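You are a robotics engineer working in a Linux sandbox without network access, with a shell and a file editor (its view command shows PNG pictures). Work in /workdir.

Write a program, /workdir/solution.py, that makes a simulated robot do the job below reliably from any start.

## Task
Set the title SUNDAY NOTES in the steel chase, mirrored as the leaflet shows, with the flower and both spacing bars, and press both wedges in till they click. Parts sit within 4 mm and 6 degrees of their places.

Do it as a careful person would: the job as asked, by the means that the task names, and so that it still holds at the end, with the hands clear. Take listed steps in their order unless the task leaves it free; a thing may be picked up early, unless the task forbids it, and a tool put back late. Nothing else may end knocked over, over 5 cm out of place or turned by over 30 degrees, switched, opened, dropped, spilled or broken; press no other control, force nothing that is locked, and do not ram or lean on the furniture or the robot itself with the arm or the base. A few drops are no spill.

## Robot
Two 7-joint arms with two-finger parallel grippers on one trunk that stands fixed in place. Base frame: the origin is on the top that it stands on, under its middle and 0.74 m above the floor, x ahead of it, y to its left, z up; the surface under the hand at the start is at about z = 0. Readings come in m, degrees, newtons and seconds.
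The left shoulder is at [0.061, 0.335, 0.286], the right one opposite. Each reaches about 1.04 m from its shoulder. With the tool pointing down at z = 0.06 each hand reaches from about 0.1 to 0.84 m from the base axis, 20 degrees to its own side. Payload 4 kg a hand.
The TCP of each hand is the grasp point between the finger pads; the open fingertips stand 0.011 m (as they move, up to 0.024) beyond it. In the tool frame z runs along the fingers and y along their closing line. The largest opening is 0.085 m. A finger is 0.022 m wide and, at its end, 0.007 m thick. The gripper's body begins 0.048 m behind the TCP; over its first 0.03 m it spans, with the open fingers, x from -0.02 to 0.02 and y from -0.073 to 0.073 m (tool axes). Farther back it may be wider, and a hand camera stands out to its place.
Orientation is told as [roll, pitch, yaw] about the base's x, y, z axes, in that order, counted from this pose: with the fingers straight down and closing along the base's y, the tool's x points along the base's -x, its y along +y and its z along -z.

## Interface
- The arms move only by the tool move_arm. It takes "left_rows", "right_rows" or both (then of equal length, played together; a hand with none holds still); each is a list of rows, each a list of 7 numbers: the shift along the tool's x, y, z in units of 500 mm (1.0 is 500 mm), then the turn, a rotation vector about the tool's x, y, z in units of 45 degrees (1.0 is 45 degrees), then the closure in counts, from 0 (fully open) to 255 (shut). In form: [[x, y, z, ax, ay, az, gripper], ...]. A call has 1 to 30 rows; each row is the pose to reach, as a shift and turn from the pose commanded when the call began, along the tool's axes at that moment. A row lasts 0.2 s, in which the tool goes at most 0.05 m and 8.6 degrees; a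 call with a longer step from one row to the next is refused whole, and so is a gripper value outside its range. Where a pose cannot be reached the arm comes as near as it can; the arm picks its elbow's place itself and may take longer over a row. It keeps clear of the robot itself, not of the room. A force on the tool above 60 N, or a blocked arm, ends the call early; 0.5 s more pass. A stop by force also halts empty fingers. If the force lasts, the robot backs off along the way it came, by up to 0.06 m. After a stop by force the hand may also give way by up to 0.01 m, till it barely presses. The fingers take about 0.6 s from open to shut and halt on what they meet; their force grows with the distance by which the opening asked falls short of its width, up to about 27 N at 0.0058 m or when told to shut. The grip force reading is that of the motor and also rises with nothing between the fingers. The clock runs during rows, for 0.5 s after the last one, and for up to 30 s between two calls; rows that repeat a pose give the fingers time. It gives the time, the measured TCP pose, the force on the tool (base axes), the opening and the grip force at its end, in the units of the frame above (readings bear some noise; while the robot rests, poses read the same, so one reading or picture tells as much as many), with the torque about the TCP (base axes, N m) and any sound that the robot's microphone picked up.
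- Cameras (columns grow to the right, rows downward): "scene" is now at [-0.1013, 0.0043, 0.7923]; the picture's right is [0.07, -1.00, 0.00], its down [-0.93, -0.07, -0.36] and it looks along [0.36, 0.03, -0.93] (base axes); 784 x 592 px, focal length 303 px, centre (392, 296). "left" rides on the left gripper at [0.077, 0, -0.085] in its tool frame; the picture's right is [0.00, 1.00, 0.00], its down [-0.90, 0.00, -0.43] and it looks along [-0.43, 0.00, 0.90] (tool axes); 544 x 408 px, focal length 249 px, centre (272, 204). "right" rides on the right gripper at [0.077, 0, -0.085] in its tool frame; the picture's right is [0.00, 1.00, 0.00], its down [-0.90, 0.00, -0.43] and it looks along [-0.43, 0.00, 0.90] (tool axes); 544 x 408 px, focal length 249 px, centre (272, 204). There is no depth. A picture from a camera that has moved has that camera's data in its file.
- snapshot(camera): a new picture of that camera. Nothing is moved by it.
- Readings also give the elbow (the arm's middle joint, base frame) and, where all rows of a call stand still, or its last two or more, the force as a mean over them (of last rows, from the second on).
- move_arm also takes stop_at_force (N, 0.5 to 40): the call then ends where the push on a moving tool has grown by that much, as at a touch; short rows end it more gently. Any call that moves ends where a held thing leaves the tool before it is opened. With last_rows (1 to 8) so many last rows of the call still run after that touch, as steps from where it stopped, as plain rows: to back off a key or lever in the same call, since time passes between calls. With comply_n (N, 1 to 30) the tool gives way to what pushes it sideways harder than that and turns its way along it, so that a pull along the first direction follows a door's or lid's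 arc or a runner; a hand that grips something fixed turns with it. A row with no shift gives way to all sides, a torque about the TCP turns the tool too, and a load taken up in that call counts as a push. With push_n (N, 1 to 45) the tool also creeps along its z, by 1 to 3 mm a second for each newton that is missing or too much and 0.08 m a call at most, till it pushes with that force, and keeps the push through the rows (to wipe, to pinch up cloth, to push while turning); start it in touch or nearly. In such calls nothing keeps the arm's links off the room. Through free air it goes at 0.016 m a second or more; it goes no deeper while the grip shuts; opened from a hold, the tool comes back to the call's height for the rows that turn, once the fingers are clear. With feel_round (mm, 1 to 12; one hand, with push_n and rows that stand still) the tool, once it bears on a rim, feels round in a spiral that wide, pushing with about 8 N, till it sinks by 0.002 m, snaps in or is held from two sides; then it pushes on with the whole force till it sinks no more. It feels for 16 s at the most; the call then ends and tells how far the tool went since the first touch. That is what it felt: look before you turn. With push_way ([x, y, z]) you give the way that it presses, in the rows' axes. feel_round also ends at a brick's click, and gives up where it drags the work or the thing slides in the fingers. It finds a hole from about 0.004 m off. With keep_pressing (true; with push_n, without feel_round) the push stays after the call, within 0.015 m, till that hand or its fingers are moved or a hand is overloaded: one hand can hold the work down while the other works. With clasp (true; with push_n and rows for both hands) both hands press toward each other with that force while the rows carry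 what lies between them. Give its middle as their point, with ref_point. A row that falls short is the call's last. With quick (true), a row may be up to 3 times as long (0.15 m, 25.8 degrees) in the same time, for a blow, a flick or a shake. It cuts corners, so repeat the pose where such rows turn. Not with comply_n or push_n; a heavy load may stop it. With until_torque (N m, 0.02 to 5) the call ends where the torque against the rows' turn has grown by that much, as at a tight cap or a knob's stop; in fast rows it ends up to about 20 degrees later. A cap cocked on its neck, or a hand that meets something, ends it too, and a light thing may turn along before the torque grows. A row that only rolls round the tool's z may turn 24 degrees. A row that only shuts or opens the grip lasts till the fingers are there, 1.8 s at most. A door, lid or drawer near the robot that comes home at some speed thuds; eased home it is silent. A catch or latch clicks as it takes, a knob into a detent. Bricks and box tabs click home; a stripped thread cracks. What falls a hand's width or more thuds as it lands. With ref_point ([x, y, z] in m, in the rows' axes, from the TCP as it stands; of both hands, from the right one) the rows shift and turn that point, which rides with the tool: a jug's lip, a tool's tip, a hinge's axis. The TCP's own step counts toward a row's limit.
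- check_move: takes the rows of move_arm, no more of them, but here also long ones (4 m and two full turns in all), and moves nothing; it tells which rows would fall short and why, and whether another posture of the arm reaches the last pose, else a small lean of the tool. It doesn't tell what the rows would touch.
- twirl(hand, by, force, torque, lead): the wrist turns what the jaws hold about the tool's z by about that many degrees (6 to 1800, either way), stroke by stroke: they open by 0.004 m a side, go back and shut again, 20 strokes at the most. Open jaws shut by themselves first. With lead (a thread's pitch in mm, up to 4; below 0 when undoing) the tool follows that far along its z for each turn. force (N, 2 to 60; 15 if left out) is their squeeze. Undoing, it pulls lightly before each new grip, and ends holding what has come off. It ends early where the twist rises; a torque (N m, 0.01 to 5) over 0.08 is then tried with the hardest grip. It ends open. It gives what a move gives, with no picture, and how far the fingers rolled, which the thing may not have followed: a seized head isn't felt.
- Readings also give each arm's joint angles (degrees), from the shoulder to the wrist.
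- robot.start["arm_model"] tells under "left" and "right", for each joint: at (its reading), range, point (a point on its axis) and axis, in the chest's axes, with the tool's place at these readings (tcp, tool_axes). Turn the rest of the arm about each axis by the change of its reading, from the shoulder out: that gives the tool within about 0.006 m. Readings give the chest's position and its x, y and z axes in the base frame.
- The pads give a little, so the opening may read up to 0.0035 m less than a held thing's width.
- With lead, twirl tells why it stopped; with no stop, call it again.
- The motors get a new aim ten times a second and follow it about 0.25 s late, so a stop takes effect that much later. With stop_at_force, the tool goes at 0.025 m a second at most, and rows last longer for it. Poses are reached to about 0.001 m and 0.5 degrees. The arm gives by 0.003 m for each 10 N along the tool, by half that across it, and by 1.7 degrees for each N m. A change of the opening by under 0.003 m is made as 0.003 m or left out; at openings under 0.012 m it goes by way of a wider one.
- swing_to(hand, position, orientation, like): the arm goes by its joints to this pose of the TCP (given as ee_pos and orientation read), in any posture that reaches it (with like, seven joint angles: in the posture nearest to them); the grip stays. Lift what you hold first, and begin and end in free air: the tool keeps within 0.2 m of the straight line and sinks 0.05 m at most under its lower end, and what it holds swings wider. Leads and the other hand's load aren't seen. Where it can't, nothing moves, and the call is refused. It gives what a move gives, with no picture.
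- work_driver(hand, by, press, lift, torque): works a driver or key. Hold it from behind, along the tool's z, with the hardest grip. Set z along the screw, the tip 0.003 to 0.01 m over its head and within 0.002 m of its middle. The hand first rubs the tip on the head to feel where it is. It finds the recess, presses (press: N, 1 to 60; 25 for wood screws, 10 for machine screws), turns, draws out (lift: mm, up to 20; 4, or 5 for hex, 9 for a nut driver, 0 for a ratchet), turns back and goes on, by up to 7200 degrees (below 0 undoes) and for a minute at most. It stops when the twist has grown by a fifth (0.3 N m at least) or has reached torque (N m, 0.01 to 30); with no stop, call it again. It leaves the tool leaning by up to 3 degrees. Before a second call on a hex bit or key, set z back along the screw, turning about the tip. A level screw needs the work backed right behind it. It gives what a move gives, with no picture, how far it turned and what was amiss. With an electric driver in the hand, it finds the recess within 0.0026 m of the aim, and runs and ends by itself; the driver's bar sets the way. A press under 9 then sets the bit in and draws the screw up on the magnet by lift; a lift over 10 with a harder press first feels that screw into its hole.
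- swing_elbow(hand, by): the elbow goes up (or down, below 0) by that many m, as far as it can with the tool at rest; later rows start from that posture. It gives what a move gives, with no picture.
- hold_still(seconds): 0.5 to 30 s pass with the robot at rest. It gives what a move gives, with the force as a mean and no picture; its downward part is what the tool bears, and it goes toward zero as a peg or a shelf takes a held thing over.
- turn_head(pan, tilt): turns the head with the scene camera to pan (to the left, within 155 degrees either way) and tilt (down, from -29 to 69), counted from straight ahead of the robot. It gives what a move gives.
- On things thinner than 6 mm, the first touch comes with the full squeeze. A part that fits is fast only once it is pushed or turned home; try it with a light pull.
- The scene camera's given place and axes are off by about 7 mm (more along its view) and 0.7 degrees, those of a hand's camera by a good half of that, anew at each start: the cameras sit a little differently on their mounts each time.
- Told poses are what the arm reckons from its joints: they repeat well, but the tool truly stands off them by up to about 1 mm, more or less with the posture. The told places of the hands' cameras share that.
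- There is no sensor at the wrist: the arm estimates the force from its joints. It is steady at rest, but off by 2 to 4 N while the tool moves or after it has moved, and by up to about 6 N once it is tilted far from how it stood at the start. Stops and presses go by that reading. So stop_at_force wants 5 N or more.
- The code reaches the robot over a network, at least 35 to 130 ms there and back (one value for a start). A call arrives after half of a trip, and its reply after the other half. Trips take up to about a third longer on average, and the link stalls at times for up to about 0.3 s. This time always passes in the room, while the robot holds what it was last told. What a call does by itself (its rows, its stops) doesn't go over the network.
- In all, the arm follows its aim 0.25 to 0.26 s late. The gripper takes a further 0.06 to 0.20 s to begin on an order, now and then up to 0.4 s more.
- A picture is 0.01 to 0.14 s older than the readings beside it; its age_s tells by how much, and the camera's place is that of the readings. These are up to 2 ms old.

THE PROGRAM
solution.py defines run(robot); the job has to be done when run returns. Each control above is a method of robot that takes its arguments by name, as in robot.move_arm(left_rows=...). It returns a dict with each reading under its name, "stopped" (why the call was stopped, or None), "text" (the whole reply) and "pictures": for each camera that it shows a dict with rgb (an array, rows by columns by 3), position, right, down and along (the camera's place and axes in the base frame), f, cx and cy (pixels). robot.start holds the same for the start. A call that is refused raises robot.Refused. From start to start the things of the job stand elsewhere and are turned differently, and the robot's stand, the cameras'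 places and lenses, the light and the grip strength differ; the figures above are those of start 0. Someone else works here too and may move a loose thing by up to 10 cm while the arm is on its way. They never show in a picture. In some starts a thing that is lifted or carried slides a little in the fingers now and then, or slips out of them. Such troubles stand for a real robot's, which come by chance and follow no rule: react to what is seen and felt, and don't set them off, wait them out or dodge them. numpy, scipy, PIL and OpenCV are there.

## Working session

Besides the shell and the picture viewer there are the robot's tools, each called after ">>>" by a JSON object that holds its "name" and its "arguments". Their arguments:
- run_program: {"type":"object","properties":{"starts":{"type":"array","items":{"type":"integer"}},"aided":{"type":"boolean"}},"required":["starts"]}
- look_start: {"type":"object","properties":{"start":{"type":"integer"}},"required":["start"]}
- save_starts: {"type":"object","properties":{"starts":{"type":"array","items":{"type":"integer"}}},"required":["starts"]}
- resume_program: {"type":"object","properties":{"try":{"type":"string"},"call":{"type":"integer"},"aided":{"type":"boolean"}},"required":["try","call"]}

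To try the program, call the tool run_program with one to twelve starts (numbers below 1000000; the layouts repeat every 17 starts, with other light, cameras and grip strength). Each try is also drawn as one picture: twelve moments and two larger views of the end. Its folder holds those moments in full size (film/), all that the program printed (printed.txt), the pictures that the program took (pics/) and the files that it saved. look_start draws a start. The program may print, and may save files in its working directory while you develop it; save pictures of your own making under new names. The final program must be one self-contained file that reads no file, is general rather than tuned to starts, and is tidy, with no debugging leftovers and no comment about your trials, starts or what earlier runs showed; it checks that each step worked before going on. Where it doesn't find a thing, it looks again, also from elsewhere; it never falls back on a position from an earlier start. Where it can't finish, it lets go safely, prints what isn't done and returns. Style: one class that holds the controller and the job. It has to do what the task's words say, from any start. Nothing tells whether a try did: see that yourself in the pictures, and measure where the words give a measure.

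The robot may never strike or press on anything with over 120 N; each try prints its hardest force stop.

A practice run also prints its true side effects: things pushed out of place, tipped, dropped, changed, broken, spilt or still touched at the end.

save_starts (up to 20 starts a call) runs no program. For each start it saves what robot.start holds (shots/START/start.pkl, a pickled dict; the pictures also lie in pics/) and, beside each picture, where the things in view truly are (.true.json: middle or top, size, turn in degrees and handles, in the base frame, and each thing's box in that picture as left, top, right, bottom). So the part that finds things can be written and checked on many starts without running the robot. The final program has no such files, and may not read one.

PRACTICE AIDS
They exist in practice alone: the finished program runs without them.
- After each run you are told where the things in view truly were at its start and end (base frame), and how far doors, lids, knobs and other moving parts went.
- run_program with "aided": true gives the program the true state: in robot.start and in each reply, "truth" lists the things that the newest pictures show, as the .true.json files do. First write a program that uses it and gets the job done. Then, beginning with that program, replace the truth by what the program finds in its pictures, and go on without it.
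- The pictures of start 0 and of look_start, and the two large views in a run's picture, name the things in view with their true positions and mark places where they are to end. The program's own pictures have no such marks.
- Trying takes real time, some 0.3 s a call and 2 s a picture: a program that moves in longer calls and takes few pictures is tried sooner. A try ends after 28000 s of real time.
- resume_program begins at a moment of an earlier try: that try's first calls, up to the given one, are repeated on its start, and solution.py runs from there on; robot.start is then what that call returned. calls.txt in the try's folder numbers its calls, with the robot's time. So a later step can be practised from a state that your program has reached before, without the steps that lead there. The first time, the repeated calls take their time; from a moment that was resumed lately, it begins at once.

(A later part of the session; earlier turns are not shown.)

>>> {"name": "run_program", "arguments": {"starts": [61,62,63,64,65,66,67,68,69,70,71,72], "aided": true}}

```text
start 61: the program ran to its end; ended at 841 s after 579 calls; force stops 0; side effects: none; picture: runs/034_start61/film.png
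truly, at the start (base frame, m): letter s block middle [0.149, -0.142, 0.012], turned -26.0 degrees; letter u block middle [0.118, 0.257, 0.012], turned 32.0 degrees; letter n block middle [0.174, 0.077, 0.012], turned -7.0 degrees; letter d block middle [0.476, 0.138, 0.012], turned 57.0 degrees; letter a block middle [0.39, 0.379, 0.016], turned 138.0 degrees; letter y block middle [0.432, -0.136, 0.012], turned -82.0 degrees; spacing bar middle [0.416, 0.245, 0.007], turned -87.0 degrees; letter n block middle [0.423, 0.102, 0.012], turned 173.0 degrees; letter o block middle [0.294, -0.335, 0.017], turned -89.0 degrees; letter t block middle [0.5, -0.138, 0.012], turned -66.0 degrees; letter e block middle [0.32, 0.357, 0.017], turned 127.0 degrees; letter s block middle [0.354, -0.118, 0.012], turned 36.0 degrees; flower block middle [0.173, -0.015, 0.012], turned 84.0 degrees; spacing bar middle [0.522, -0.267, 0.007], turned 140.0 degrees; locking wedge middle [0.519, 0.277, 0.009], turned -144.0 degrees; locking wedge middle [0.443, 0.019, 0.009], turned -18.0 degrees
truly, at the end (base frame, m): letter s block middle [0.289, 0.022, 0.016], turned 90.0 degrees; letter u block middle [0.34, -0.047, 0.016], turned -90.0 degrees; letter n block middle [0.34, -0.023, 0.016], turned -90.0 degrees; letter d block middle [0.34, 0.001, 0.016], turned -90.0 degrees; letter a block middle [0.34, 0.024, 0.016], turned -90.0 degrees; letter y block middle [0.34, 0.047, 0.016], turned -90.0 degrees; spacing bar middle [0.315, 0.0, 0.011], turned 90.0 degrees; letter n block middle [0.289, -0.065, 0.016], turned -90.0 degrees; letter o block middle [0.289, -0.041, 0.016], turned 90.0 degrees; letter t block middle [0.289, -0.018, 0.016], turned -90.0 degrees; letter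 e block middle [0.29, 0.003, 0.016], turned -90.0 degrees; letter s block middle [0.34, -0.068, 0.016], turned 90.0 degrees; flower block middle [0.289, 0.045, 0.016], turned 90.0 degrees; spacing bar middle [0.264, 0.0, 0.011], turned 90.0 degrees; locking wedge middle [0.289, 0.068, 0.021], turned -88.0 degrees; locking wedge middle [0.339, 0.068, 0.021], turned 90.0 degrees
Trouble: the chase does not show where it should
Trouble: the chase does not show where it should
Trouble: the wedge is upside down
The title is set, and both wedges have clicked.
truth of 16 worst mm/yaw/tilt [3.2 2.3 0. ] clicks 2
seated 16 time  841 pictures 108 cpu 80

start 62: the program ran to its end; ended at 857 s after 610 calls; force stops 0; side effects: none; picture: runs/034_start62/film.png
truly, at the start (base frame, m): letter s block middle [0.479, -0.058, 0.012], turned 136.0 degrees; letter u block middle [0.083, 0.205, 0.012], turned -23.0 degrees; letter n block middle [0.026, -0.162, 0.012], turned -42.0 degrees; letter d block middle [0.306, 0.424, 0.017], turned 113.0 degrees; letter a block middle [0.213, 0.38, 0.017], turned 5.0 degrees; letter y block middle [0.189, -0.034, 0.017], turned 87.0 degrees; spacing bar middle [0.26, 0.291, 0.007], turned 178.0 degrees; letter n block middle [0.403, 0.503, 0.012], turned -47.0 degrees; letter o block middle [0.139, 0.025, 0.012], turned 28.0 degrees; letter t block middle [0.24, 0.11, 0.016], turned 167.0 degrees; letter s block middle [0.119, 0.141, 0.012], turned 104.0 degrees; flower block middle [0.403, -0.026, 0.012], turned 2.0 degrees; spacing bar middle [0.33, -0.304, 0.007], turned -9.0 degrees; locking wedge middle [0.385, -0.166, 0.009], turned 31.0 degrees; locking wedge middle [0.076, 0.089, 0.009], turned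 9.0 degrees; type board middle [0.255, 0.425, 0.003], turned -90.0 degrees
truly, at the end (base frame, m): letter s block middle [0.29, 0.082, 0.016], turned 90.0 degrees; letter u block middle [0.29, 0.103, 0.016], turned -90.0 degrees; letter n block middle [0.24, 0.085, 0.016], turned -90.0 degrees; letter d block middle [0.29, 0.15, 0.016], turned -90.0 degrees; letter a block middle [0.29, 0.173, 0.016], turned -90.0 degrees; letter y block middle [0.29, 0.196, 0.016], turned -90.0 degrees; spacing bar middle [0.265, 0.15, 0.011], turned -90.0 degrees; letter n block middle [0.29, 0.127, 0.016], turned -90.0 degrees; letter o block middle [0.24, 0.109, 0.016], turned 90.0 degrees; letter t block middle [0.24, 0.132, 0.016], turned -90.0 degrees; letter e block middle [0.24, 0.153, 0.016], turned -90.0 degrees; letter s block middle [0.24, 0.173, 0.016], turned 90.0 degrees; flower block middle [0.24, 0.195, 0.016], turned 90.0 degrees; spacing bar middle [0.215, 0.15, 0.011], turned 90.0 degrees; locking wedge middle [0.239, 0.218, 0.021], turned -90.0 degrees; locking wedge middle [0.289, 0.218, 0.021], turned 90.0 degrees
Trouble: stopped in row 16 (right hand): the held thing left the tool; the commanded pose is now the measured one
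Trouble: stopped in row 2 (right hand): the held thing left the tool; the commanded pose is now the measured one
Trouble: stopped in row 7 (left hand): the held thing left the tool; the commanded pose is now the measured one
The title is set, and both wedges have clicked.
truth of 16 worst mm/yaw/tilt [1.6 0.1 0. ] clicks 2
seated 16 time  857 pictures 115 cpu 93

start 63: the program ran to its end; ended at 788 s after 571 calls; force stops 0; side effects: none; picture: runs/034_start63/film.png
truly, at the start (base frame, m): letter s block middle [0.582, -0.215, 0.012], turned 176.0 degrees; letter u block middle [0.405, 0.13, 0.012], turned 110.0 degrees; letter n block middle [0.182, -0.341, 0.012], turned -177.0 degrees; letter d block middle [0.188, 0.056, 0.012], turned 139.0 degrees; letter a block middle [0.453, 0.297, 0.012], turned 167.0 degrees; letter y block middle [0.133, -0.221, 0.012], turned 165.0 degrees; spacing bar middle [0.317, 0.495, 0.007], turned -59.0 degrees; letter n block middle [0.273, 0.254, 0.017], turned 66.0 degrees; letter o block middle [0.302, -0.403, 0.012], turned -174.0 degrees; letter t block middle [0.194, -0.039, 0.012], turned -37.0 degrees; letter e block middle [0.316, 0.105, 0.016], turned 131.0 degrees; letter s block middle [0.46, 0.196, 0.012], turned -153.0 degrees; flower block middle [0.381, -0.178, 0.017], turned 136.0 degrees; spacing bar middle [0.423, -0.024, 0.007], turned 123.0 degrees; locking wedge middle [0.485, 0.086, 0.009], turned -171.0 degrees; locking wedge middle [0.349, 0.195, 0.009], turned -176.0 degrees
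truly, at the end (base frame, m): letter s block middle [0.289, 0.072, 0.016], turned -91.0 degrees; letter u block middle [0.34, 0.003, 0.016], turned -90.0 degrees; letter n block middle [0.34, 0.028, 0.016], turned -90.0 degrees; letter d block middle [0.34, 0.051, 0.016], turned -90.0 degrees; letter a block middle [0.34, 0.073, 0.016], turned -90.0 degrees; letter y block middle [0.34, 0.096, 0.016], turned -90.0 degrees; spacing bar middle [0.264, 0.05, 0.011], turned -90.0 degrees; letter n block middle [0.289, -0.015, 0.016], turned -90.0 degrees; letter o block middle [0.289, 0.009, 0.016], turned -90.0 degrees; letter t block middle [0.289, 0.032, 0.016], turned -90.0 degrees; letter e block middle [0.289, 0.053, 0.016], turned -91.0 degrees; letter s block middle [0.34, -0.018, 0.016], turned 90.0 degrees; flower block middle [0.289, 0.095, 0.016], turned -91.0 degrees; spacing bar middle [0.314, 0.05, 0.011], turned 90.0 degrees; locking wedge middle [0.289, 0.118, 0.021], turned -91.0 degrees; locking wedge middle [0.339, 0.118, 0.021], turned -91.0 degrees
Trouble: the E does not sit in its place
The title is set, and both wedges have clicked.
truth of 16 worst mm/yaw/tilt [3.1 0.6 0. ] clicks 2
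seated 16 time  788 pictures 114 cpu 100

start 64: the program ran to its end; ended at 805 s after 567 calls; force stops 0; side effects: none; picture: runs/034_start64/film.png
truly, at the start (base frame, m): letter s block middle [0.497, 0.116, 0.012], turned 99.0 degrees; letter u block middle [0.136, 0.181, 0.012], turned 37.0 degrees; letter n block middle [0.198, 0.178, 0.012], turned 81.0 degrees; letter d block middle [0.454, 0.279, 0.012], turned -62.0 degrees; letter a block middle [0.408, 0.21, 0.012], turned 75.0 degrees; letter y block middle [0.11, 0.04, 0.012], turned -57.0 degrees; spacing bar middle [0.434, 0.414, 0.007], turned -95.0 degrees; letter o block middle [0.166, 0.098, 0.012], turned 46.0 degrees; letter t block middle [0.527, -0.125, 0.012], turned -139.0 degrees; letter s block middle [0.512, 0.416, 0.012], turned 120.0 degrees; flower block middle [0.399, -0.296, 0.012], turned -107.0 degrees; spacing bar middle [0.437, -0.115, 0.007], turned -90.0 degrees; locking wedge middle [0.485, 0.193, 0.009], turned -62.0 degrees; locking wedge middle [0.481, 0.0, 0.009], turned -84.0 degrees; leaflet middle [0.637, 0.133, 0.133], turned -93.0 degrees; type board middle [0.305, 0.425, 0.003], turned -90.0 degrees
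truly, at the end (base frame, m): letter s block middle [0.34, 0.082, 0.016], turned 90.0 degrees; letter u block middle [0.34, 0.103, 0.016], turned -90.0 degrees; letter n block middle [0.34, 0.127, 0.016], turned -90.0 degrees; letter d block middle [0.34, 0.15, 0.016], turned -90.0 degrees; letter a block middle [0.34, 0.173, 0.016], turned -90.0 degrees; letter y block middle [0.34, 0.196, 0.016], turned -90.0 degrees; spacing bar middle [0.264, 0.15, 0.011], turned -90.0 degrees; letter n block middle [0.29, 0.086, 0.016], turned -90.0 degrees; letter o block middle [0.29, 0.11, 0.016], turned 90.0 degrees; letter t block middle [0.29, 0.132, 0.016], turned -90.0 degrees; letter e block middle [0.29, 0.154, 0.016], turned -90.0 degrees; letter s block middle [0.29, 0.174, 0.016], turned 90.0 degrees; flower block middle [0.29, 0.196, 0.016], turned 90.0 degrees; spacing bar middle [0.315, 0.15, 0.011], turned -90.0 degrees; locking wedge middle [0.289, 0.218, 0.021], turned -90.0 degrees; locking wedge middle [0.339, 0.218, 0.021], turned -90.0 degrees
Trouble: the bar has shifted in the hand
The title is set, and both wedges have clicked.
truth of 16 worst mm/yaw/tilt [2.4 0.2 0. ] clicks 2
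seated 16 time  805 pictures 109 cpu 91

start 65: the program ran to its end; ended at 806 s after 555 calls; force stops 0; side effects: none; picture: runs/034_start65/film.png
truly, at the start (base frame, m): letter s block middle [0.548, -0.07, 0.012], turned -100.0 degrees; letter u block middle [0.687, 0.239, 0.012], turned 116.0 degrees; letter n block middle [0.466, 0.001, 0.012], turned 1.0 degrees; letter d block middle [0.652, -0.064, 0.012], turned -75.0 degrees; letter a block middle [0.617, -0.137, 0.012], turned 26.0 degrees; letter y block middle [0.637, 0.048, 0.016], turned -19.0 degrees; spacing bar middle [0.841, 0.291, 0.007], turned 132.0 degrees; letter n block middle [0.964, -0.136, 0.012], turned -29.0 degrees; letter o block middle [0.533, -0.15, 0.012], turned 26.0 degrees; letter t block middle [0.618, 0.171, 0.012], turned -82.0 degrees; letter e block middle [0.579, 0.042, 0.016], turned 29.0 degrees; letter s block middle [0.819, -0.201, 0.012], turned 68.0 degrees; flower block middle [0.224, 0.219, 0.012], turned 14.0 degrees; spacing bar middle [0.34, -0.103, 0.007], turned 35.0 degrees; locking wedge middle [0.455, -0.081, 0.009], turned -91.0 degrees; locking wedge middle [0.713, -0.026, 0.009], turned 151.0 degrees
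truly, at the end (base frame, m): letter s block middle [0.532, 0.01, 0.016], turned -180.0 degrees; letter u block middle [0.553, 0.01, 0.016], turned -180.0 degrees; letter n block middle [0.577, 0.01, 0.016], turned 180.0 degrees; letter d block middle [0.601, 0.01, 0.016], turned 180.0 degrees; letter a block middle [0.624, 0.01, 0.016], turned 180.0 degrees; letter y block middle [0.647, 0.01, 0.016], turned 180.0 degrees; spacing bar middle [0.6, 0.035, 0.011], turned 0.0 degrees; letter n block middle [0.535, 0.06, 0.016], turned 180.0 degrees; letter o block middle [0.559, 0.06, 0.016], turned 180.0 degrees; letter t block middle [0.582, 0.06, 0.016], turned 180.0 degrees; letter e block middle [0.604, 0.06, 0.016], turned 180.0 degrees; letter s block middle [0.624, 0.06, 0.016], turned 0.0 degrees; flower block middle [0.646, 0.06, 0.016], turned 0.0 degrees; spacing bar middle [0.6, 0.086, 0.011], turned 0.0 degrees; locking wedge middle [0.668, 0.061, 0.021], turned 0.0 degrees; locking wedge middle [0.668, 0.011, 0.021], turned -180.0 degrees
The title is set, and both wedges have clicked.
truth of 16 worst mm/yaw/tilt [1.7 0.1 0. ] clicks 2
seated 16 time  806 pictures 107 cpu 97

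start 66: the program ran to its end; ended at 1008 s after 724 calls; force stops 0; side effects: none; picture: runs/034_start66/film.png
truly, at the start (base frame, m): letter s block middle [0.505, -0.277, 0.012], turned 177.0 degrees; letter u block middle [0.242, 0.219, 0.017], turned 102.0 degrees; letter n block middle [0.334, -0.365, 0.017], turned 107.0 degrees; letter d block middle [0.175, 0.223, 0.017], turned -67.0 degrees; letter a block middle [0.223, 0.141, 0.017], turned 39.0 degrees; letter y block middle [0.415, 0.041, 0.012], turned 104.0 degrees; spacing bar middle [0.413, 0.203, 0.007], turned -93.0 degrees; letter n block middle [0.481, 0.198, 0.012], turned -33.0 degrees; letter o block middle [0.217, -0.35, 0.015], turned 105.0 degrees; letter t block middle [0.288, -0.163, 0.015], turned -175.0 degrees; letter e block middle [0.29, -0.022, 0.016], turned 6.0 degrees; letter s block middle [0.461, -0.121, 0.012], turned -70.0 degrees; flower block middle [0.381, -0.206, 0.014], turned 0.0 degrees; spacing bar middle [0.416, -0.332, 0.007], turned 87.0 degrees; locking wedge middle [0.474, 0.105, 0.009], turned -132.0 degrees; locking wedge middle [0.074, -0.188, 0.009], turned -11.0 degrees
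truly, at the end (base frame, m): 
Trouble: stopped in row 6 (left hand): the held thing left the tool; the commanded pose is now the measured one
Trouble: the E does not sit in its place
Trouble: stopped in row 8 (right hand): the held thing left the tool; the commanded pose is now the measured one
The title is set, and both wedges have clicked.
truth of 0 worst mm/yaw/tilt  clicks 2
seated 16 time 1008 pictures 144 cpu 134

start 67: the program ran to its end; ended at 1003 s after 723 calls; force stops 0; side effects: none; picture: runs/034_start67/film.png
truly, at the start (base frame, m): letter s block middle [0.402, -0.26, 0.012], turned -78.0 degrees; letter u block middle [0.373, 0.348, 0.017], turned -49.0 degrees; letter n block middle [0.48, -0.253, 0.012], turned -48.0 degrees; letter d block middle [0.184, 0.243, 0.012], turned -2.0 degrees; letter a block middle [0.155, 0.305, 0.012], turned -126.0 degrees; letter y block middle [0.402, -0.014, 0.012], turned 11.0 degrees; spacing bar middle [0.509, 0.433, 0.007], turned 90.0 degrees; letter n block middle [0.335, 0.511, 0.017], turned -102.0 degrees; letter o block middle [0.462, 0.093, 0.012], turned 14.0 degrees; letter t block middle [0.3, 0.177, 0.016], turned -21.0 degrees; letter e block middle [0.402, 0.149, 0.012], turned -7.0 degrees; flower block middle [0.144, -0.005, 0.017], turned -55.0 degrees; spacing bar middle [0.509, -0.144, 0.007], turned -7.0 degrees; locking wedge middle [0.47, 0.168, 0.009], turned 146.0 degrees; locking wedge middle [0.466, 0.278, 0.009], turned -15.0 degrees; type board middle [0.305, 0.425, 0.003], turned -90.0 degrees
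truly, at the end (base frame, m): letter s block middle [0.289, 0.172, 0.016], turned -90.0 degrees; letter u block middle [0.34, 0.103, 0.016], turned -90.0 degrees; letter n block middle [0.34, 0.127, 0.016], turned -90.0 degrees; letter d block middle [0.34, 0.151, 0.016], turned -90.0 degrees; letter a block middle [0.34, 0.173, 0.016], turned -90.0 degrees; letter y block middle [0.34, 0.197, 0.016], turned -90.0 degrees; spacing bar middle [0.264, 0.15, 0.011], turned 90.0 degrees; letter n block middle [0.289, 0.085, 0.016], turned -90.0 degrees; letter o block middle [0.289, 0.109, 0.016], turned 90.0 degrees; letter t block middle [0.289, 0.132, 0.016], turned -90.0 degrees; letter e block middle [0.289, 0.153, 0.016], turned -90.0 degrees; letter s block middle [0.34, 0.082, 0.016], turned -90.0 degrees; flower block middle [0.289, 0.195, 0.016], turned -90.0 degrees; spacing bar middle [0.314, 0.15, 0.011], turned 90.0 degrees; locking wedge middle [0.339, 0.218, 0.021], turned 89.0 degrees; locking wedge middle [0.289, 0.218, 0.021], turned -90.0 degrees
Trouble: stopped in row 8 (left hand): the held thing left the tool; the commanded pose is now the measured one
Trouble: stopped in row 19 (right hand): the held thing left the tool; the commanded pose is now the measured one
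Trouble: stopped in row 8 (right hand): the force on the tool changed by as much as was asked; the commanded pose now lies on the row's line, as far along as the tool got
Trouble: stopped in row 7 (right hand): the force on the tool changed by as much as was asked; the commanded pose now lies on the row's line, as far along as the tool got
Trouble: the wedge is upside down
The title is set, and both wedges have clicked.
truth of 16 worst mm/yaw/tilt [2.2 0.8 0. ] clicks 2
seated 16 time 1002 pictures 142 cpu 136

start 68: the program ran to its end; ended at 767 s after 550 calls; force stops 0; side effects: none; picture: runs/034_start68/film.png
truly, at the start (base frame, m): letter s block middle [0.333, -0.353, 0.009], turned 76.0 degrees; letter u block middle [0.505, 0.194, 0.012], turned -69.0 degrees; letter n block middle [0.365, -0.081, 0.012], turned -123.0 degrees; letter d block middle [0.448, 0.206, 0.012], turned 96.0 degrees; letter a block middle [0.17, 0.143, 0.012], turned -103.0 degrees; letter y block middle [0.49, -0.057, 0.012], turned -158.0 degrees; spacing bar middle [0.291, 0.188, 0.007], turned -163.0 degrees; letter n block middle [0.512, 0.429, 0.012], turned 119.0 degrees; letter o block middle [0.115, -0.162, 0.012], turned 104.0 degrees; letter t block middle [0.336, -0.196, 0.017], turned 7.0 degrees; letter e block middle [0.468, 0.356, 0.012], turned 88.0 degrees; letter s block middle [0.331, 0.351, 0.017], turned -56.0 degrees; flower block middle [0.256, -0.306, 0.017], turned 19.0 degrees; spacing bar middle [0.474, -0.215, 0.007], turned 132.0 degrees; locking wedge middle [0.188, 0.016, 0.009], turned -130.0 degrees; locking wedge middle [0.517, 0.294, 0.009], turned 154.0 degrees
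truly, at the end (base frame, m): letter s block middle [0.29, 0.072, 0.016], turned -90.0 degrees; letter u block middle [0.34, 0.004, 0.016], turned -90.0 degrees; letter n block middle [0.34, 0.028, 0.016], turned -90.0 degrees; letter d block middle [0.34, 0.051, 0.016], turned -90.0 degrees; letter a block middle [0.34, 0.074, 0.016], turned -90.0 degrees; letter y block middle [0.34, 0.097, 0.016], turned -90.0 degrees; spacing bar middle [0.315, 0.05, 0.011], turned 90.0 degrees; letter n block middle [0.289, -0.015, 0.016], turned -90.0 degrees; letter o block middle [0.289, 0.009, 0.016], turned -90.0 degrees; letter t block middle [0.289, 0.032, 0.016], turned -90.0 degrees; letter e block middle [0.29, 0.053, 0.016], turned -90.0 degrees; letter s block middle [0.34, -0.017, 0.016], turned -90.0 degrees; flower block middle [0.29, 0.095, 0.016], turned 90.0 degrees; spacing bar middle [0.264, 0.05, 0.011], turned 90.0 degrees; locking wedge middle [0.289, 0.118, 0.021], turned -91.0 degrees; locking wedge middle [0.339, 0.118, 0.021], turned 90.0 degrees
The title is set, and both wedges have clicked.
truth of 16 worst mm/yaw/tilt [1.5 0.9 0. ] clicks 2
seated 16 time  767 pictures 109 cpu 100

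start 69: the program ran to its end; ended at 691 s after 512 calls; force stops 0; side effects: none; picture: runs/034_start69/film.png
truly, at the start (base frame, m): letter s block middle [0.264, -0.196, 0.012], turned 20.0 degrees; letter u block middle [0.225, 0.171, 0.012], turned -74.0 degrees; letter n block middle [0.144, -0.181, 0.012], turned -118.0 degrees; letter d block middle [0.534, 0.401, 0.012], turned 100.0 degrees; letter a block middle [0.397, 0.183, 0.012], turned 122.0 degrees; letter y block middle [0.274, -0.288, 0.012], turned -33.0 degrees; spacing bar middle [0.462, 0.305, 0.007], turned -133.0 degrees; letter n block middle [0.149, 0.01, 0.012], turned 65.0 degrees; letter o block middle [0.312, -0.077, 0.014], turned 30.0 degrees; letter t block middle [0.435, 0.067, 0.012], turned 9.0 degrees; letter e block middle [0.325, 0.446, 0.014], turned -144.0 degrees; letter s block middle [0.152, 0.244, 0.012], turned -128.0 degrees; flower block middle [0.309, -0.353, 0.012], turned -7.0 degrees; spacing bar middle [0.45, -0.049, 0.007], turned 128.0 degrees; locking wedge middle [0.41, 0.126, 0.009], turned -76.0 degrees; locking wedge middle [0.488, 0.145, 0.009], turned 40.0 degrees
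truly, at the end (base frame, m): letter s block middle [0.29, 0.072, 0.016], turned 90.0 degrees; letter u block middle [0.34, 0.003, 0.016], turned -90.0 degrees; letter n block middle [0.29, -0.015, 0.016], turned -90.0 degrees; letter d block middle [0.34, 0.05, 0.016], turned -90.0 degrees; letter a block middle [0.34, 0.073, 0.016], turned -90.0 degrees; letter y block middle [0.34, 0.096, 0.016], turned -90.0 degrees; spacing bar middle [0.315, 0.05, 0.011], turned -90.0 degrees; letter n block middle [0.34, 0.027, 0.016], turned -90.0 degrees; letter o block middle [0.29, 0.009, 0.016], turned 90.0 degrees; letter t block middle [0.29, 0.032, 0.016], turned -90.0 degrees; letter e block middle [0.29, 0.053, 0.016], turned -90.0 degrees; letter s block middle [0.34, -0.018, 0.016], turned 90.0 degrees; flower block middle [0.29, 0.095, 0.016], turned 90.0 degrees; spacing bar middle [0.264, 0.05, 0.011], turned 90.0 degrees; locking wedge middle [0.339, 0.118, 0.021], turned -90.0 degrees; locking wedge middle [0.289, 0.118, 0.021], turned 90.0 degrees
Trouble: stopped in row 7 (left hand): the held thing left the tool; the commanded pose is now the measured one
Trouble: stopped in row 8 (left hand): the held thing left the tool; the commanded pose is now the measured one
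The title is set, and both wedges have clicked.
truth of 16 worst mm/yaw/tilt [1.8 0.  0. ] clicks 2
seated 16 time  690 pictures 98 cpu 79

start 70: the program ran to its end; ended at 815 s after 550 calls; force stops 0; side effects: none; picture: runs/034_start70/film.png
truly, at the start (base frame, m): letter s block middle [0.214, 0.122, 0.017], turned -32.0 degrees; letter n block middle [0.33, -0.041, 0.017], turned -145.0 degrees; letter d block middle [0.237, 0.453, 0.015], turned -126.0 degrees; letter a block middle [0.361, 0.558, 0.017], turned -109.0 degrees; letter y block middle [0.067, 0.133, 0.012], turned -114.0 degrees; spacing bar middle [0.017, 0.625, 0.007], turned -102.0 degrees; letter n block middle [0.431, 0.582, 0.012], turned -97.0 degrees; letter o block middle [0.185, -0.021, 0.017], turned 95.0 degrees; letter t block middle [0.321, 0.14, 0.015], turned 167.0 degrees; letter e block middle [0.44, 0.36, 0.012], turned -94.0 degrees; flower block middle [0.275, -0.177, 0.012], turned 25.0 degrees; spacing bar middle [0.392, 0.077, 0.007], turned -102.0 degrees; locking wedge middle [0.38, 0.264, 0.009], turned 47.0 degrees; locking wedge middle [0.108, 0.224, 0.009], turned 127.0 degrees; leaflet middle [0.593, 0.358, 0.133], turned -93.0 degrees; type board middle [0.255, 0.025, 0.003], turned -90.0 degrees
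truly, at the end (base frame, m): letter s block middle [0.29, 0.232, 0.016], turned -90.0 degrees; letter u block middle [0.29, 0.254, 0.016], turned -90.0 degrees; letter n block middle [0.239, 0.236, 0.016], turned -90.0 degrees; letter d block middle [0.29, 0.301, 0.016], turned -90.0 degrees; letter a block middle [0.29, 0.324, 0.016], turned -90.0 degrees; letter y block middle [0.29, 0.347, 0.016], turned -90.0 degrees; spacing bar middle [0.214, 0.3, 0.011], turned 90.0 degrees; letter n block middle [0.29, 0.278, 0.016], turned -90.0 degrees; letter o block middle [0.239, 0.259, 0.016], turned 90.0 degrees; letter t block middle [0.24, 0.282, 0.016], turned -90.0 degrees; letter e block middle [0.24, 0.303, 0.016], turned -90.0 degrees; letter s block middle [0.24, 0.323, 0.016], turned 90.0 degrees; flower block middle [0.24, 0.345, 0.016], turned -90.0 degrees; spacing bar middle [0.265, 0.3, 0.011], turned -90.0 degrees; locking wedge middle [0.289, 0.368, 0.021], turned -90.0 degrees; locking wedge middle [0.239, 0.368, 0.021], turned -90.0 degrees
The title is set, and both wedges have clicked.
truth of 16 worst mm/yaw/tilt [1.9 0.2 0. ] clicks 2
seated 16 time  815 pictures 98 cpu 81

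start 71: the program ran to its end; ended at 750 s after 541 calls; force stops 0; side effects: none; picture: runs/034_start71/film.png
truly, at the start (base frame, m): letter s block middle [0.5, -0.325, 0.012], turned -124.0 degrees; letter u block middle [0.168, 0.219, 0.015], turned 79.0 degrees; letter d block middle [0.171, 0.114, 0.012], turned -81.0 degrees; letter a block middle [0.341, 0.07, 0.012], turned 69.0 degrees; letter y block middle [0.289, -0.232, 0.017], turned -58.0 degrees; spacing bar middle [0.454, 0.316, 0.007], turned 61.0 degrees; letter n block middle [0.459, -0.005, 0.012], turned -130.0 degrees; letter o block middle [0.464, -0.445, 0.012], turned -134.0 degrees; letter t block middle [0.327, -0.009, 0.016], turned -25.0 degrees; letter e block middle [0.416, 0.054, 0.012], turned 50.0 degrees; letter s block middle [0.494, 0.189, 0.012], turned 41.0 degrees; flower block middle [0.394, -0.401, 0.015], turned 99.0 degrees; spacing bar middle [0.459, -0.142, 0.007], turned -58.0 degrees; locking wedge middle [0.442, 0.115, 0.009], turned 79.0 degrees; locking wedge middle [0.198, -0.211, 0.009], turned -103.0 degrees; leaflet middle [0.641, -0.077, 0.133], turned -86.0 degrees
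truly, at the end (base frame, m): letter s block middle [0.29, -0.028, 0.016], turned -90.0 degrees; letter u block middle [0.34, -0.097, 0.016], turned -90.0 degrees; letter n block middle [0.29, -0.115, 0.016], turned -90.0 degrees; letter d block middle [0.34, -0.05, 0.016], turned -90.0 degrees; letter a block middle [0.34, -0.028, 0.016], turned -90.0 degrees; letter y block middle [0.34, -0.004, 0.016], turned -90.0 degrees; spacing bar middle [0.264, -0.05, 0.011], turned -90.0 degrees; letter n block middle [0.34, -0.073, 0.016], turned -90.0 degrees; letter o block middle [0.29, -0.091, 0.016], turned -90.0 degrees; letter t block middle [0.29, -0.068, 0.016], turned -90.0 degrees; letter e block middle [0.29, -0.047, 0.016], turned -90.0 degrees; letter s block middle [0.34, -0.118, 0.016], turned -90.0 degrees; flower block middle [0.29, -0.005, 0.016], turned 90.0 degrees; spacing bar middle [0.315, -0.05, 0.011], turned -90.0 degrees; locking wedge middle [0.289, 0.018, 0.021], turned 90.0 degrees; locking wedge middle [0.339, 0.018, 0.021], turned -90.0 degrees
The title is set, and both wedges have clicked.
truth of 16 worst mm/yaw/tilt [2.5 0.4 0. ] clicks 2
seated 16 time  750 pictures 103 cpu 88

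start 72: the program ran to its end; ended at 679 s after 500 calls; force stops 0; side effects: none; picture: runs/034_start72/film.png
truly, at the start (base frame, m): letter s block middle [0.04, 0.109, 0.012], turned 32.0 degrees; letter u block middle [0.552, -0.065, 0.012], turned -77.0 degrees; letter n block middle [0.204, 0.02, 0.017], turned -73.0 degrees; letter d block middle [0.912, 0.028, 0.014], turned -61.0 degrees; letter a block middle [0.728, -0.07, 0.012], turned -80.0 degrees; letter y block middle [0.186, -0.068, 0.012], turned 46.0 degrees; spacing bar middle [0.658, 0.248, 0.007], turned 170.0 degrees; letter n block middle [0.813, 0.024, 0.017], turned -166.0 degrees; letter o block middle [0.361, -0.12, 0.012], turned 91.0 degrees; letter t block middle [0.545, -0.147, 0.012], turned 17.0 degrees; letter e block middle [0.745, 0.094, 0.017], turned -132.0 degrees; letter s block middle [0.87, -0.111, 0.012], turned -97.0 degrees; flower block middle [0.106, 0.025, 0.015], turned 114.0 degrees; spacing bar middle [0.359, -0.066, 0.007], turned 5.0 degrees; locking wedge middle [0.198, -0.131, 0.009], turned -134.0 degrees; locking wedge middle [0.616, 0.166, 0.009], turned -36.0 degrees
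truly, at the end (base frame, m): letter s block middle [0.432, 0.01, 0.016], turned 0.0 degrees; letter u block middle [0.453, 0.01, 0.016], turned 180.0 degrees; letter n block middle [0.477, 0.01, 0.016], turned 180.0 degrees; letter d block middle [0.5, 0.01, 0.016], turned 180.0 degrees; letter a block middle [0.523, 0.01, 0.016], turned 180.0 degrees; letter y block middle [0.546, 0.01, 0.016], turned -180.0 degrees; spacing bar middle [0.5, 0.085, 0.011], turned 180.0 degrees; letter n block middle [0.435, 0.06, 0.016], turned 180.0 degrees; letter o block middle [0.459, 0.06, 0.016], turned 180.0 degrees; letter t block middle [0.482, 0.06, 0.016], turned 180.0 degrees; letter e block middle [0.503, 0.06, 0.016], turned 180.0 degrees; letter s block middle [0.523, 0.06, 0.016], turned 0.0 degrees; flower block middle [0.545, 0.06, 0.016], turned 180.0 degrees; spacing bar middle [0.5, 0.035, 0.011], turned 0.0 degrees; locking wedge middle [0.568, 0.061, 0.021], turned 180.0 degrees; locking wedge middle [0.568, 0.011, 0.021], turned -1.0 degrees
The title is set, and both wedges have clicked.
truth of 16 worst mm/yaw/tilt [2.1 1.  0. ] clicks 2
seated 16 time  679 pictures 94 cpu 75
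```

View /workdir/runs/034_start66/film.png

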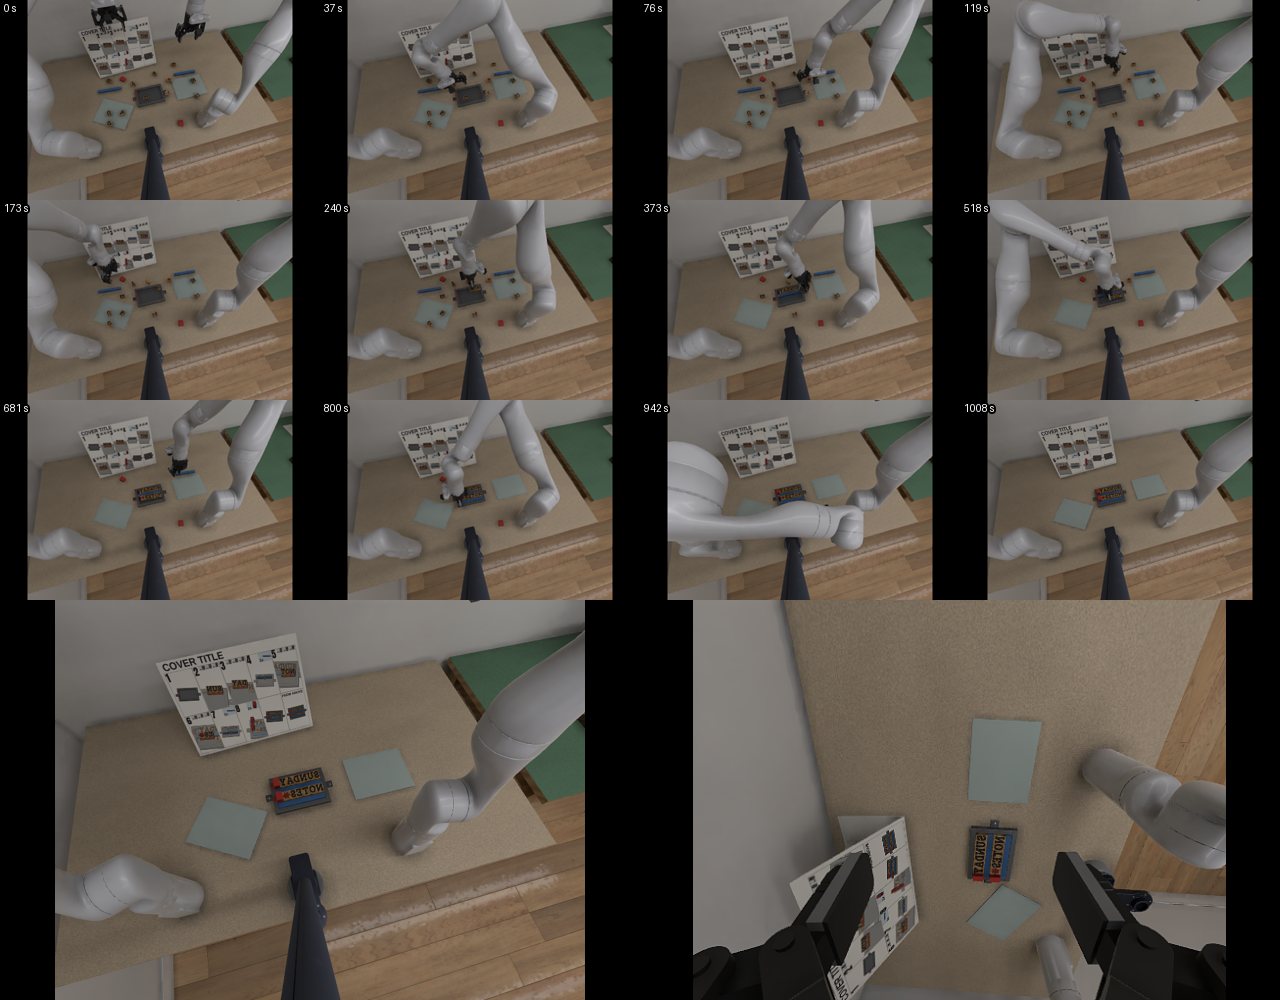

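```bash
cd /workdir && tail -8 runs/034_start66/trace.txt | cut -c1-160; for s in 61 67; do echo == $s; grep -B7 -A3 -E 'TROUBLE' runs/034_start$s/trace.txt | cut -c1-190; done
```

```text
 984     at [-0.2 -0.  23.6] [ 0.1 -0.2 -0.2] force [ 0.5  0.3 -0.8]
 986     at [-0.  -0.3  1.1] [ 0.1 -0.2 -0.2] force [ 0.7 -0.4  0.2]
 988   let go [-0.  -0.3  1.1] [ 0.1 -0.2 -0.2] force [ 0.7 -0.4  0.2]
 995    push 20 z 62.1 [-1.8  0.7 18.2]
 995    ! move_arm  {'heard': 'snap'}
1002   v144 chase [ 0.4  0.2 -0.1] -0.12
1002 inspect v144 16 -> 16 [] worst mm 3.3 yaw 0.6 share 0.80 match 0.71
1008   swing  left 5 s
== 61
 218   v30 chase [-0.3  1.6  0. ] -0.04
 226   let go [-0.4 -0.4  0.4] [-0.   0.2 -0.2] force [-2.3 -3.7 -0.8]
 227   v31 sits A True [-1.6  0.1 -0.2] [ 0.3 -0.5 -0. ] 0.83 0.82
 230 take Y left [135.2 125.8  12.6] SET lean 0 cost 0.5
 230   v32: wedge wedge N T Y * O S E bar? bar?
 237   taken True v33 [ 431.8 -136.2   11.1] tilt 0.0 width 32.1
 242   v34 load moved [ 1.2  0.  -0.1] [ 0.  -0.   0.1]
 242 TROUBLE RuntimeError: the chase does not show where it should ['advance', 'set_part', 'fit_chase', 'fit_chase']
 253   put aside [140.   70.   11.5]
 257   v35 chase [0.  0.7 0.1] -0.16
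 257 inspect v35 5 -> 5 [] worst mm 1.0 yaw 0.8 share 0.83 match 0.77
 262 take Y left [139.8  69.7  11.4] SET lean 0 cost 0.5
 262   v36: wedge wedge N T * O S E bar? bar? Y
 269   taken True v37 [ 375.4 -139.5   11.4] tilt 0.0 width 32.1
 273   v38 load moved [ 0.8  0.1 -0.4] [ 0.1 -0.1 -0. ]
 273 TROUBLE RuntimeError: the chase does not show where it should ['advance', 'set_part', 'fit_chase', 'fit_chase']
 284   put aside [140.   70.   11.5]
 288   v39 chase [0.3 0.1 0.1] -0.01
 288 inspect v39 5 -> 5 [] worst mm 1.1 yaw 0.7 share 0.84 match 0.75
--
 617   v86: wedge wedge block?
 625   taken True v87 [443.5  18.6   8.7] tilt 0.0 width 30.0
 638   put aside [-140.   70.   17.]
 658   swing  left 18 s
 663 take wedge right [-140.   70.   17.] SET lean 0 cost 1.6
 663   v88: wedge block? wedge
 670   taken True v89 [375.8 138.2  17.4] tilt 0.0 width 30.0
 676 TROUBLE RuntimeError: the wedge is upside down ['advance', 'set_part', 'measure_load', 'measure_load']
 686   put aside [-140.   70.   17.]
 691   v91 chase [-2.4 -0.8  0. ] -0.27
 691 inspect v91 14 -> 14 [] worst mm 1.5 yaw 0.4 share 0.84 match 0.77
== 67
 481   v70 chase [ 0.3 -0.8 -0.6] 0.14
 489   let go [-0.7 -0.1  1. ] [-0.  -0.1 -0.2] force [-0.9 -2.1  1.6]
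 490   v71 sits S True [ 0.1  0.1 -0.2] [-0.   0.1 -0.4] 1.0 0.87
 494 take * left [ 155.6 -159.7   14.5] SET lean 10 cost 1.0
 494   v72: wedge wedge * bar? bar?
 500   taken True v73 [144.6  -5.3  16.5] tilt 0.0 width 32.0
 502    ! move_arm stopped in row 8 (left hand): the held thing left the tool; the comman 
 502 TROUBLE RuntimeError: stopped in row 8 (left hand): the held thing left the tool; the commanded po ['advance', 'set_part', 'travel', 'sweep_to', 'go']
 510   v74 chase [ 0.5 -0.1  0.1] -0.16
 510 inspect v74 12 -> 12 [] worst mm 2.2 yaw 0.7 share 0.90 match 0.85
 510 examine * [  -1.6 -129.9   13.7] 0
--
 704   v102: wedge bar?
 711   PUZZLE v102-105 wedge -> wedge True [-127.7  161.4    9.5] [1.0, -0.0, 0.0] tilt 90 ('true', 'wedge', array([-128.8,  160.9,    8.7]), 90) cpu 6
 725   swing  left 4 s
 733 take wedge right [-127.7  161.4    9.5] ROLL lean 35 cost 2.1
 733   v106: wedge bar?
 740   taken True v107 [466.8 277.8  10.3] tilt 0.0 width 30.1
 744    ! move_arm stopped in row 19 (right hand): the held thing left the tool; the comm 
 744 TROUBLE RuntimeError: stopped in row 19 (right hand): the held thing left the tool; the commanded  ['advance', 'put_aside', 'put_aside', 'sweep_to', 'go']
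 746 examine wedge [166.6  37.9  19.2] 0
 751   v108: bar? wedge
 754 take wedge right [169.9 107.1  15.2] SET lean 0 cost 0.6
 754   v109: bar? wedge
 761   taken True v110 [412.5 -21.   16. ] tilt 0.0 width 30.1
 766   v111 load moved [-1.3 -0.3 -0.3] [ 0.2  3.9 -0.1]
 766   v111 chase [-0.3  0.7 -0.4] 0.06
 767     at [-0.4 -0.4 23.2] [-0.1 -0.4 -0. ] force [-0.9  1.4  2.8]
 770    ! move_arm stopped in row 8 (right hand): the force on the tool changed by as muc 
 770     at [-3.9 -0.  17.5] [ 0.1  0.3 -0. ] force [-1.4 -2.1  4.9]
 770 TROUBLE RuntimeError: stopped in row 8 (right hand): the force on the tool changed by as much as w ['advance', 'set_part', 'guide']
 780   put aside [175.  35.  17.]
 784   v112 chase [-0.7  0.   0. ] -0.25
 784 inspect v112 15 -> 15 [] worst mm 1.5 yaw 0.9 share 0.79 match 0.71
--
 790   v113: bar? wedge
 797   taken True v114 [340.8 -26.6  16. ] tilt 0.0 width 30.1
 805   v115 load moved [-1.3 -0.3 -0.4] [0.1 4.  0. ]
 805   v115 chase [-0.3  0.8 -0.4] 0.02
 806     at [ 0.2 -0.8 24.2] [-0.2  0.2 -0.1] force [-2.2  2.6  2.6]
 808    ! move_arm stopped in row 7 (right hand): the force on the tool changed by as muc 
 808     at [-6.1 -0.4 20.3] [ 0.   1.  -0.1] force [-0.5  2.2  3.1]
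 808 TROUBLE RuntimeError: stopped in row 7 (right hand): the force on the tool changed by as much as w ['advance', 'set_part', 'guide']
 818   put aside [175.  35.  17.]
 823   v116 chase [-0.5 -0.1 -0.1] -0.26
 823 inspect v116 15 -> 15 [] worst mm 2.8 yaw 0.8 share 0.73 match 0.69
 829 take wedge right [175.3  35.9  17.1] SET lean 0 cost 0.5
 829   v117: bar? wedge
 836   taken True v118 [342.  -27.5  16. ] tilt 0.0 width 30.1
 843 TROUBLE RuntimeError: the wedge is upside down ['advance', 'set_part', 'measure_load', 'measure_load']
 854   put aside [175.  35.  17.]
 858   v120 chase [ 0.1  0.1 -0.1] -0.10
 861   v121 chase [0.  0.1 0.1] -0.07
```

```bash
cd /workdir; ls; wc -l src/*; ls runs | tail -30
```

```text
dev
pics
runs
shots
solution.py
src
start0
    66 src/a_head.py
    31 src/a_headglyphs.py
   214 src/b_geom.py
   156 src/c_plan.py
   209 src/d_vision.py
   344 src/d_vparts.py
   298 src/e_class.py
   188 src/f_see.py
   236 src/g_hands.py
   295 src/h_job.py
     4 src/z_run.py
  2041 total
029_start21
030_start43
030_start44
030_start45
030_start46
030_start47
030_start48
030_start49
030_start50
030_start51
030_start57
030_start58
030_start60
031_start50
032_start50
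033_start50
034_start61
034_start62
034_start63
034_start64
034_start65
034_start66
034_start67
034_start68
034_start69
034_start70
034_start71
034_start72
117_start12
118_start12
```

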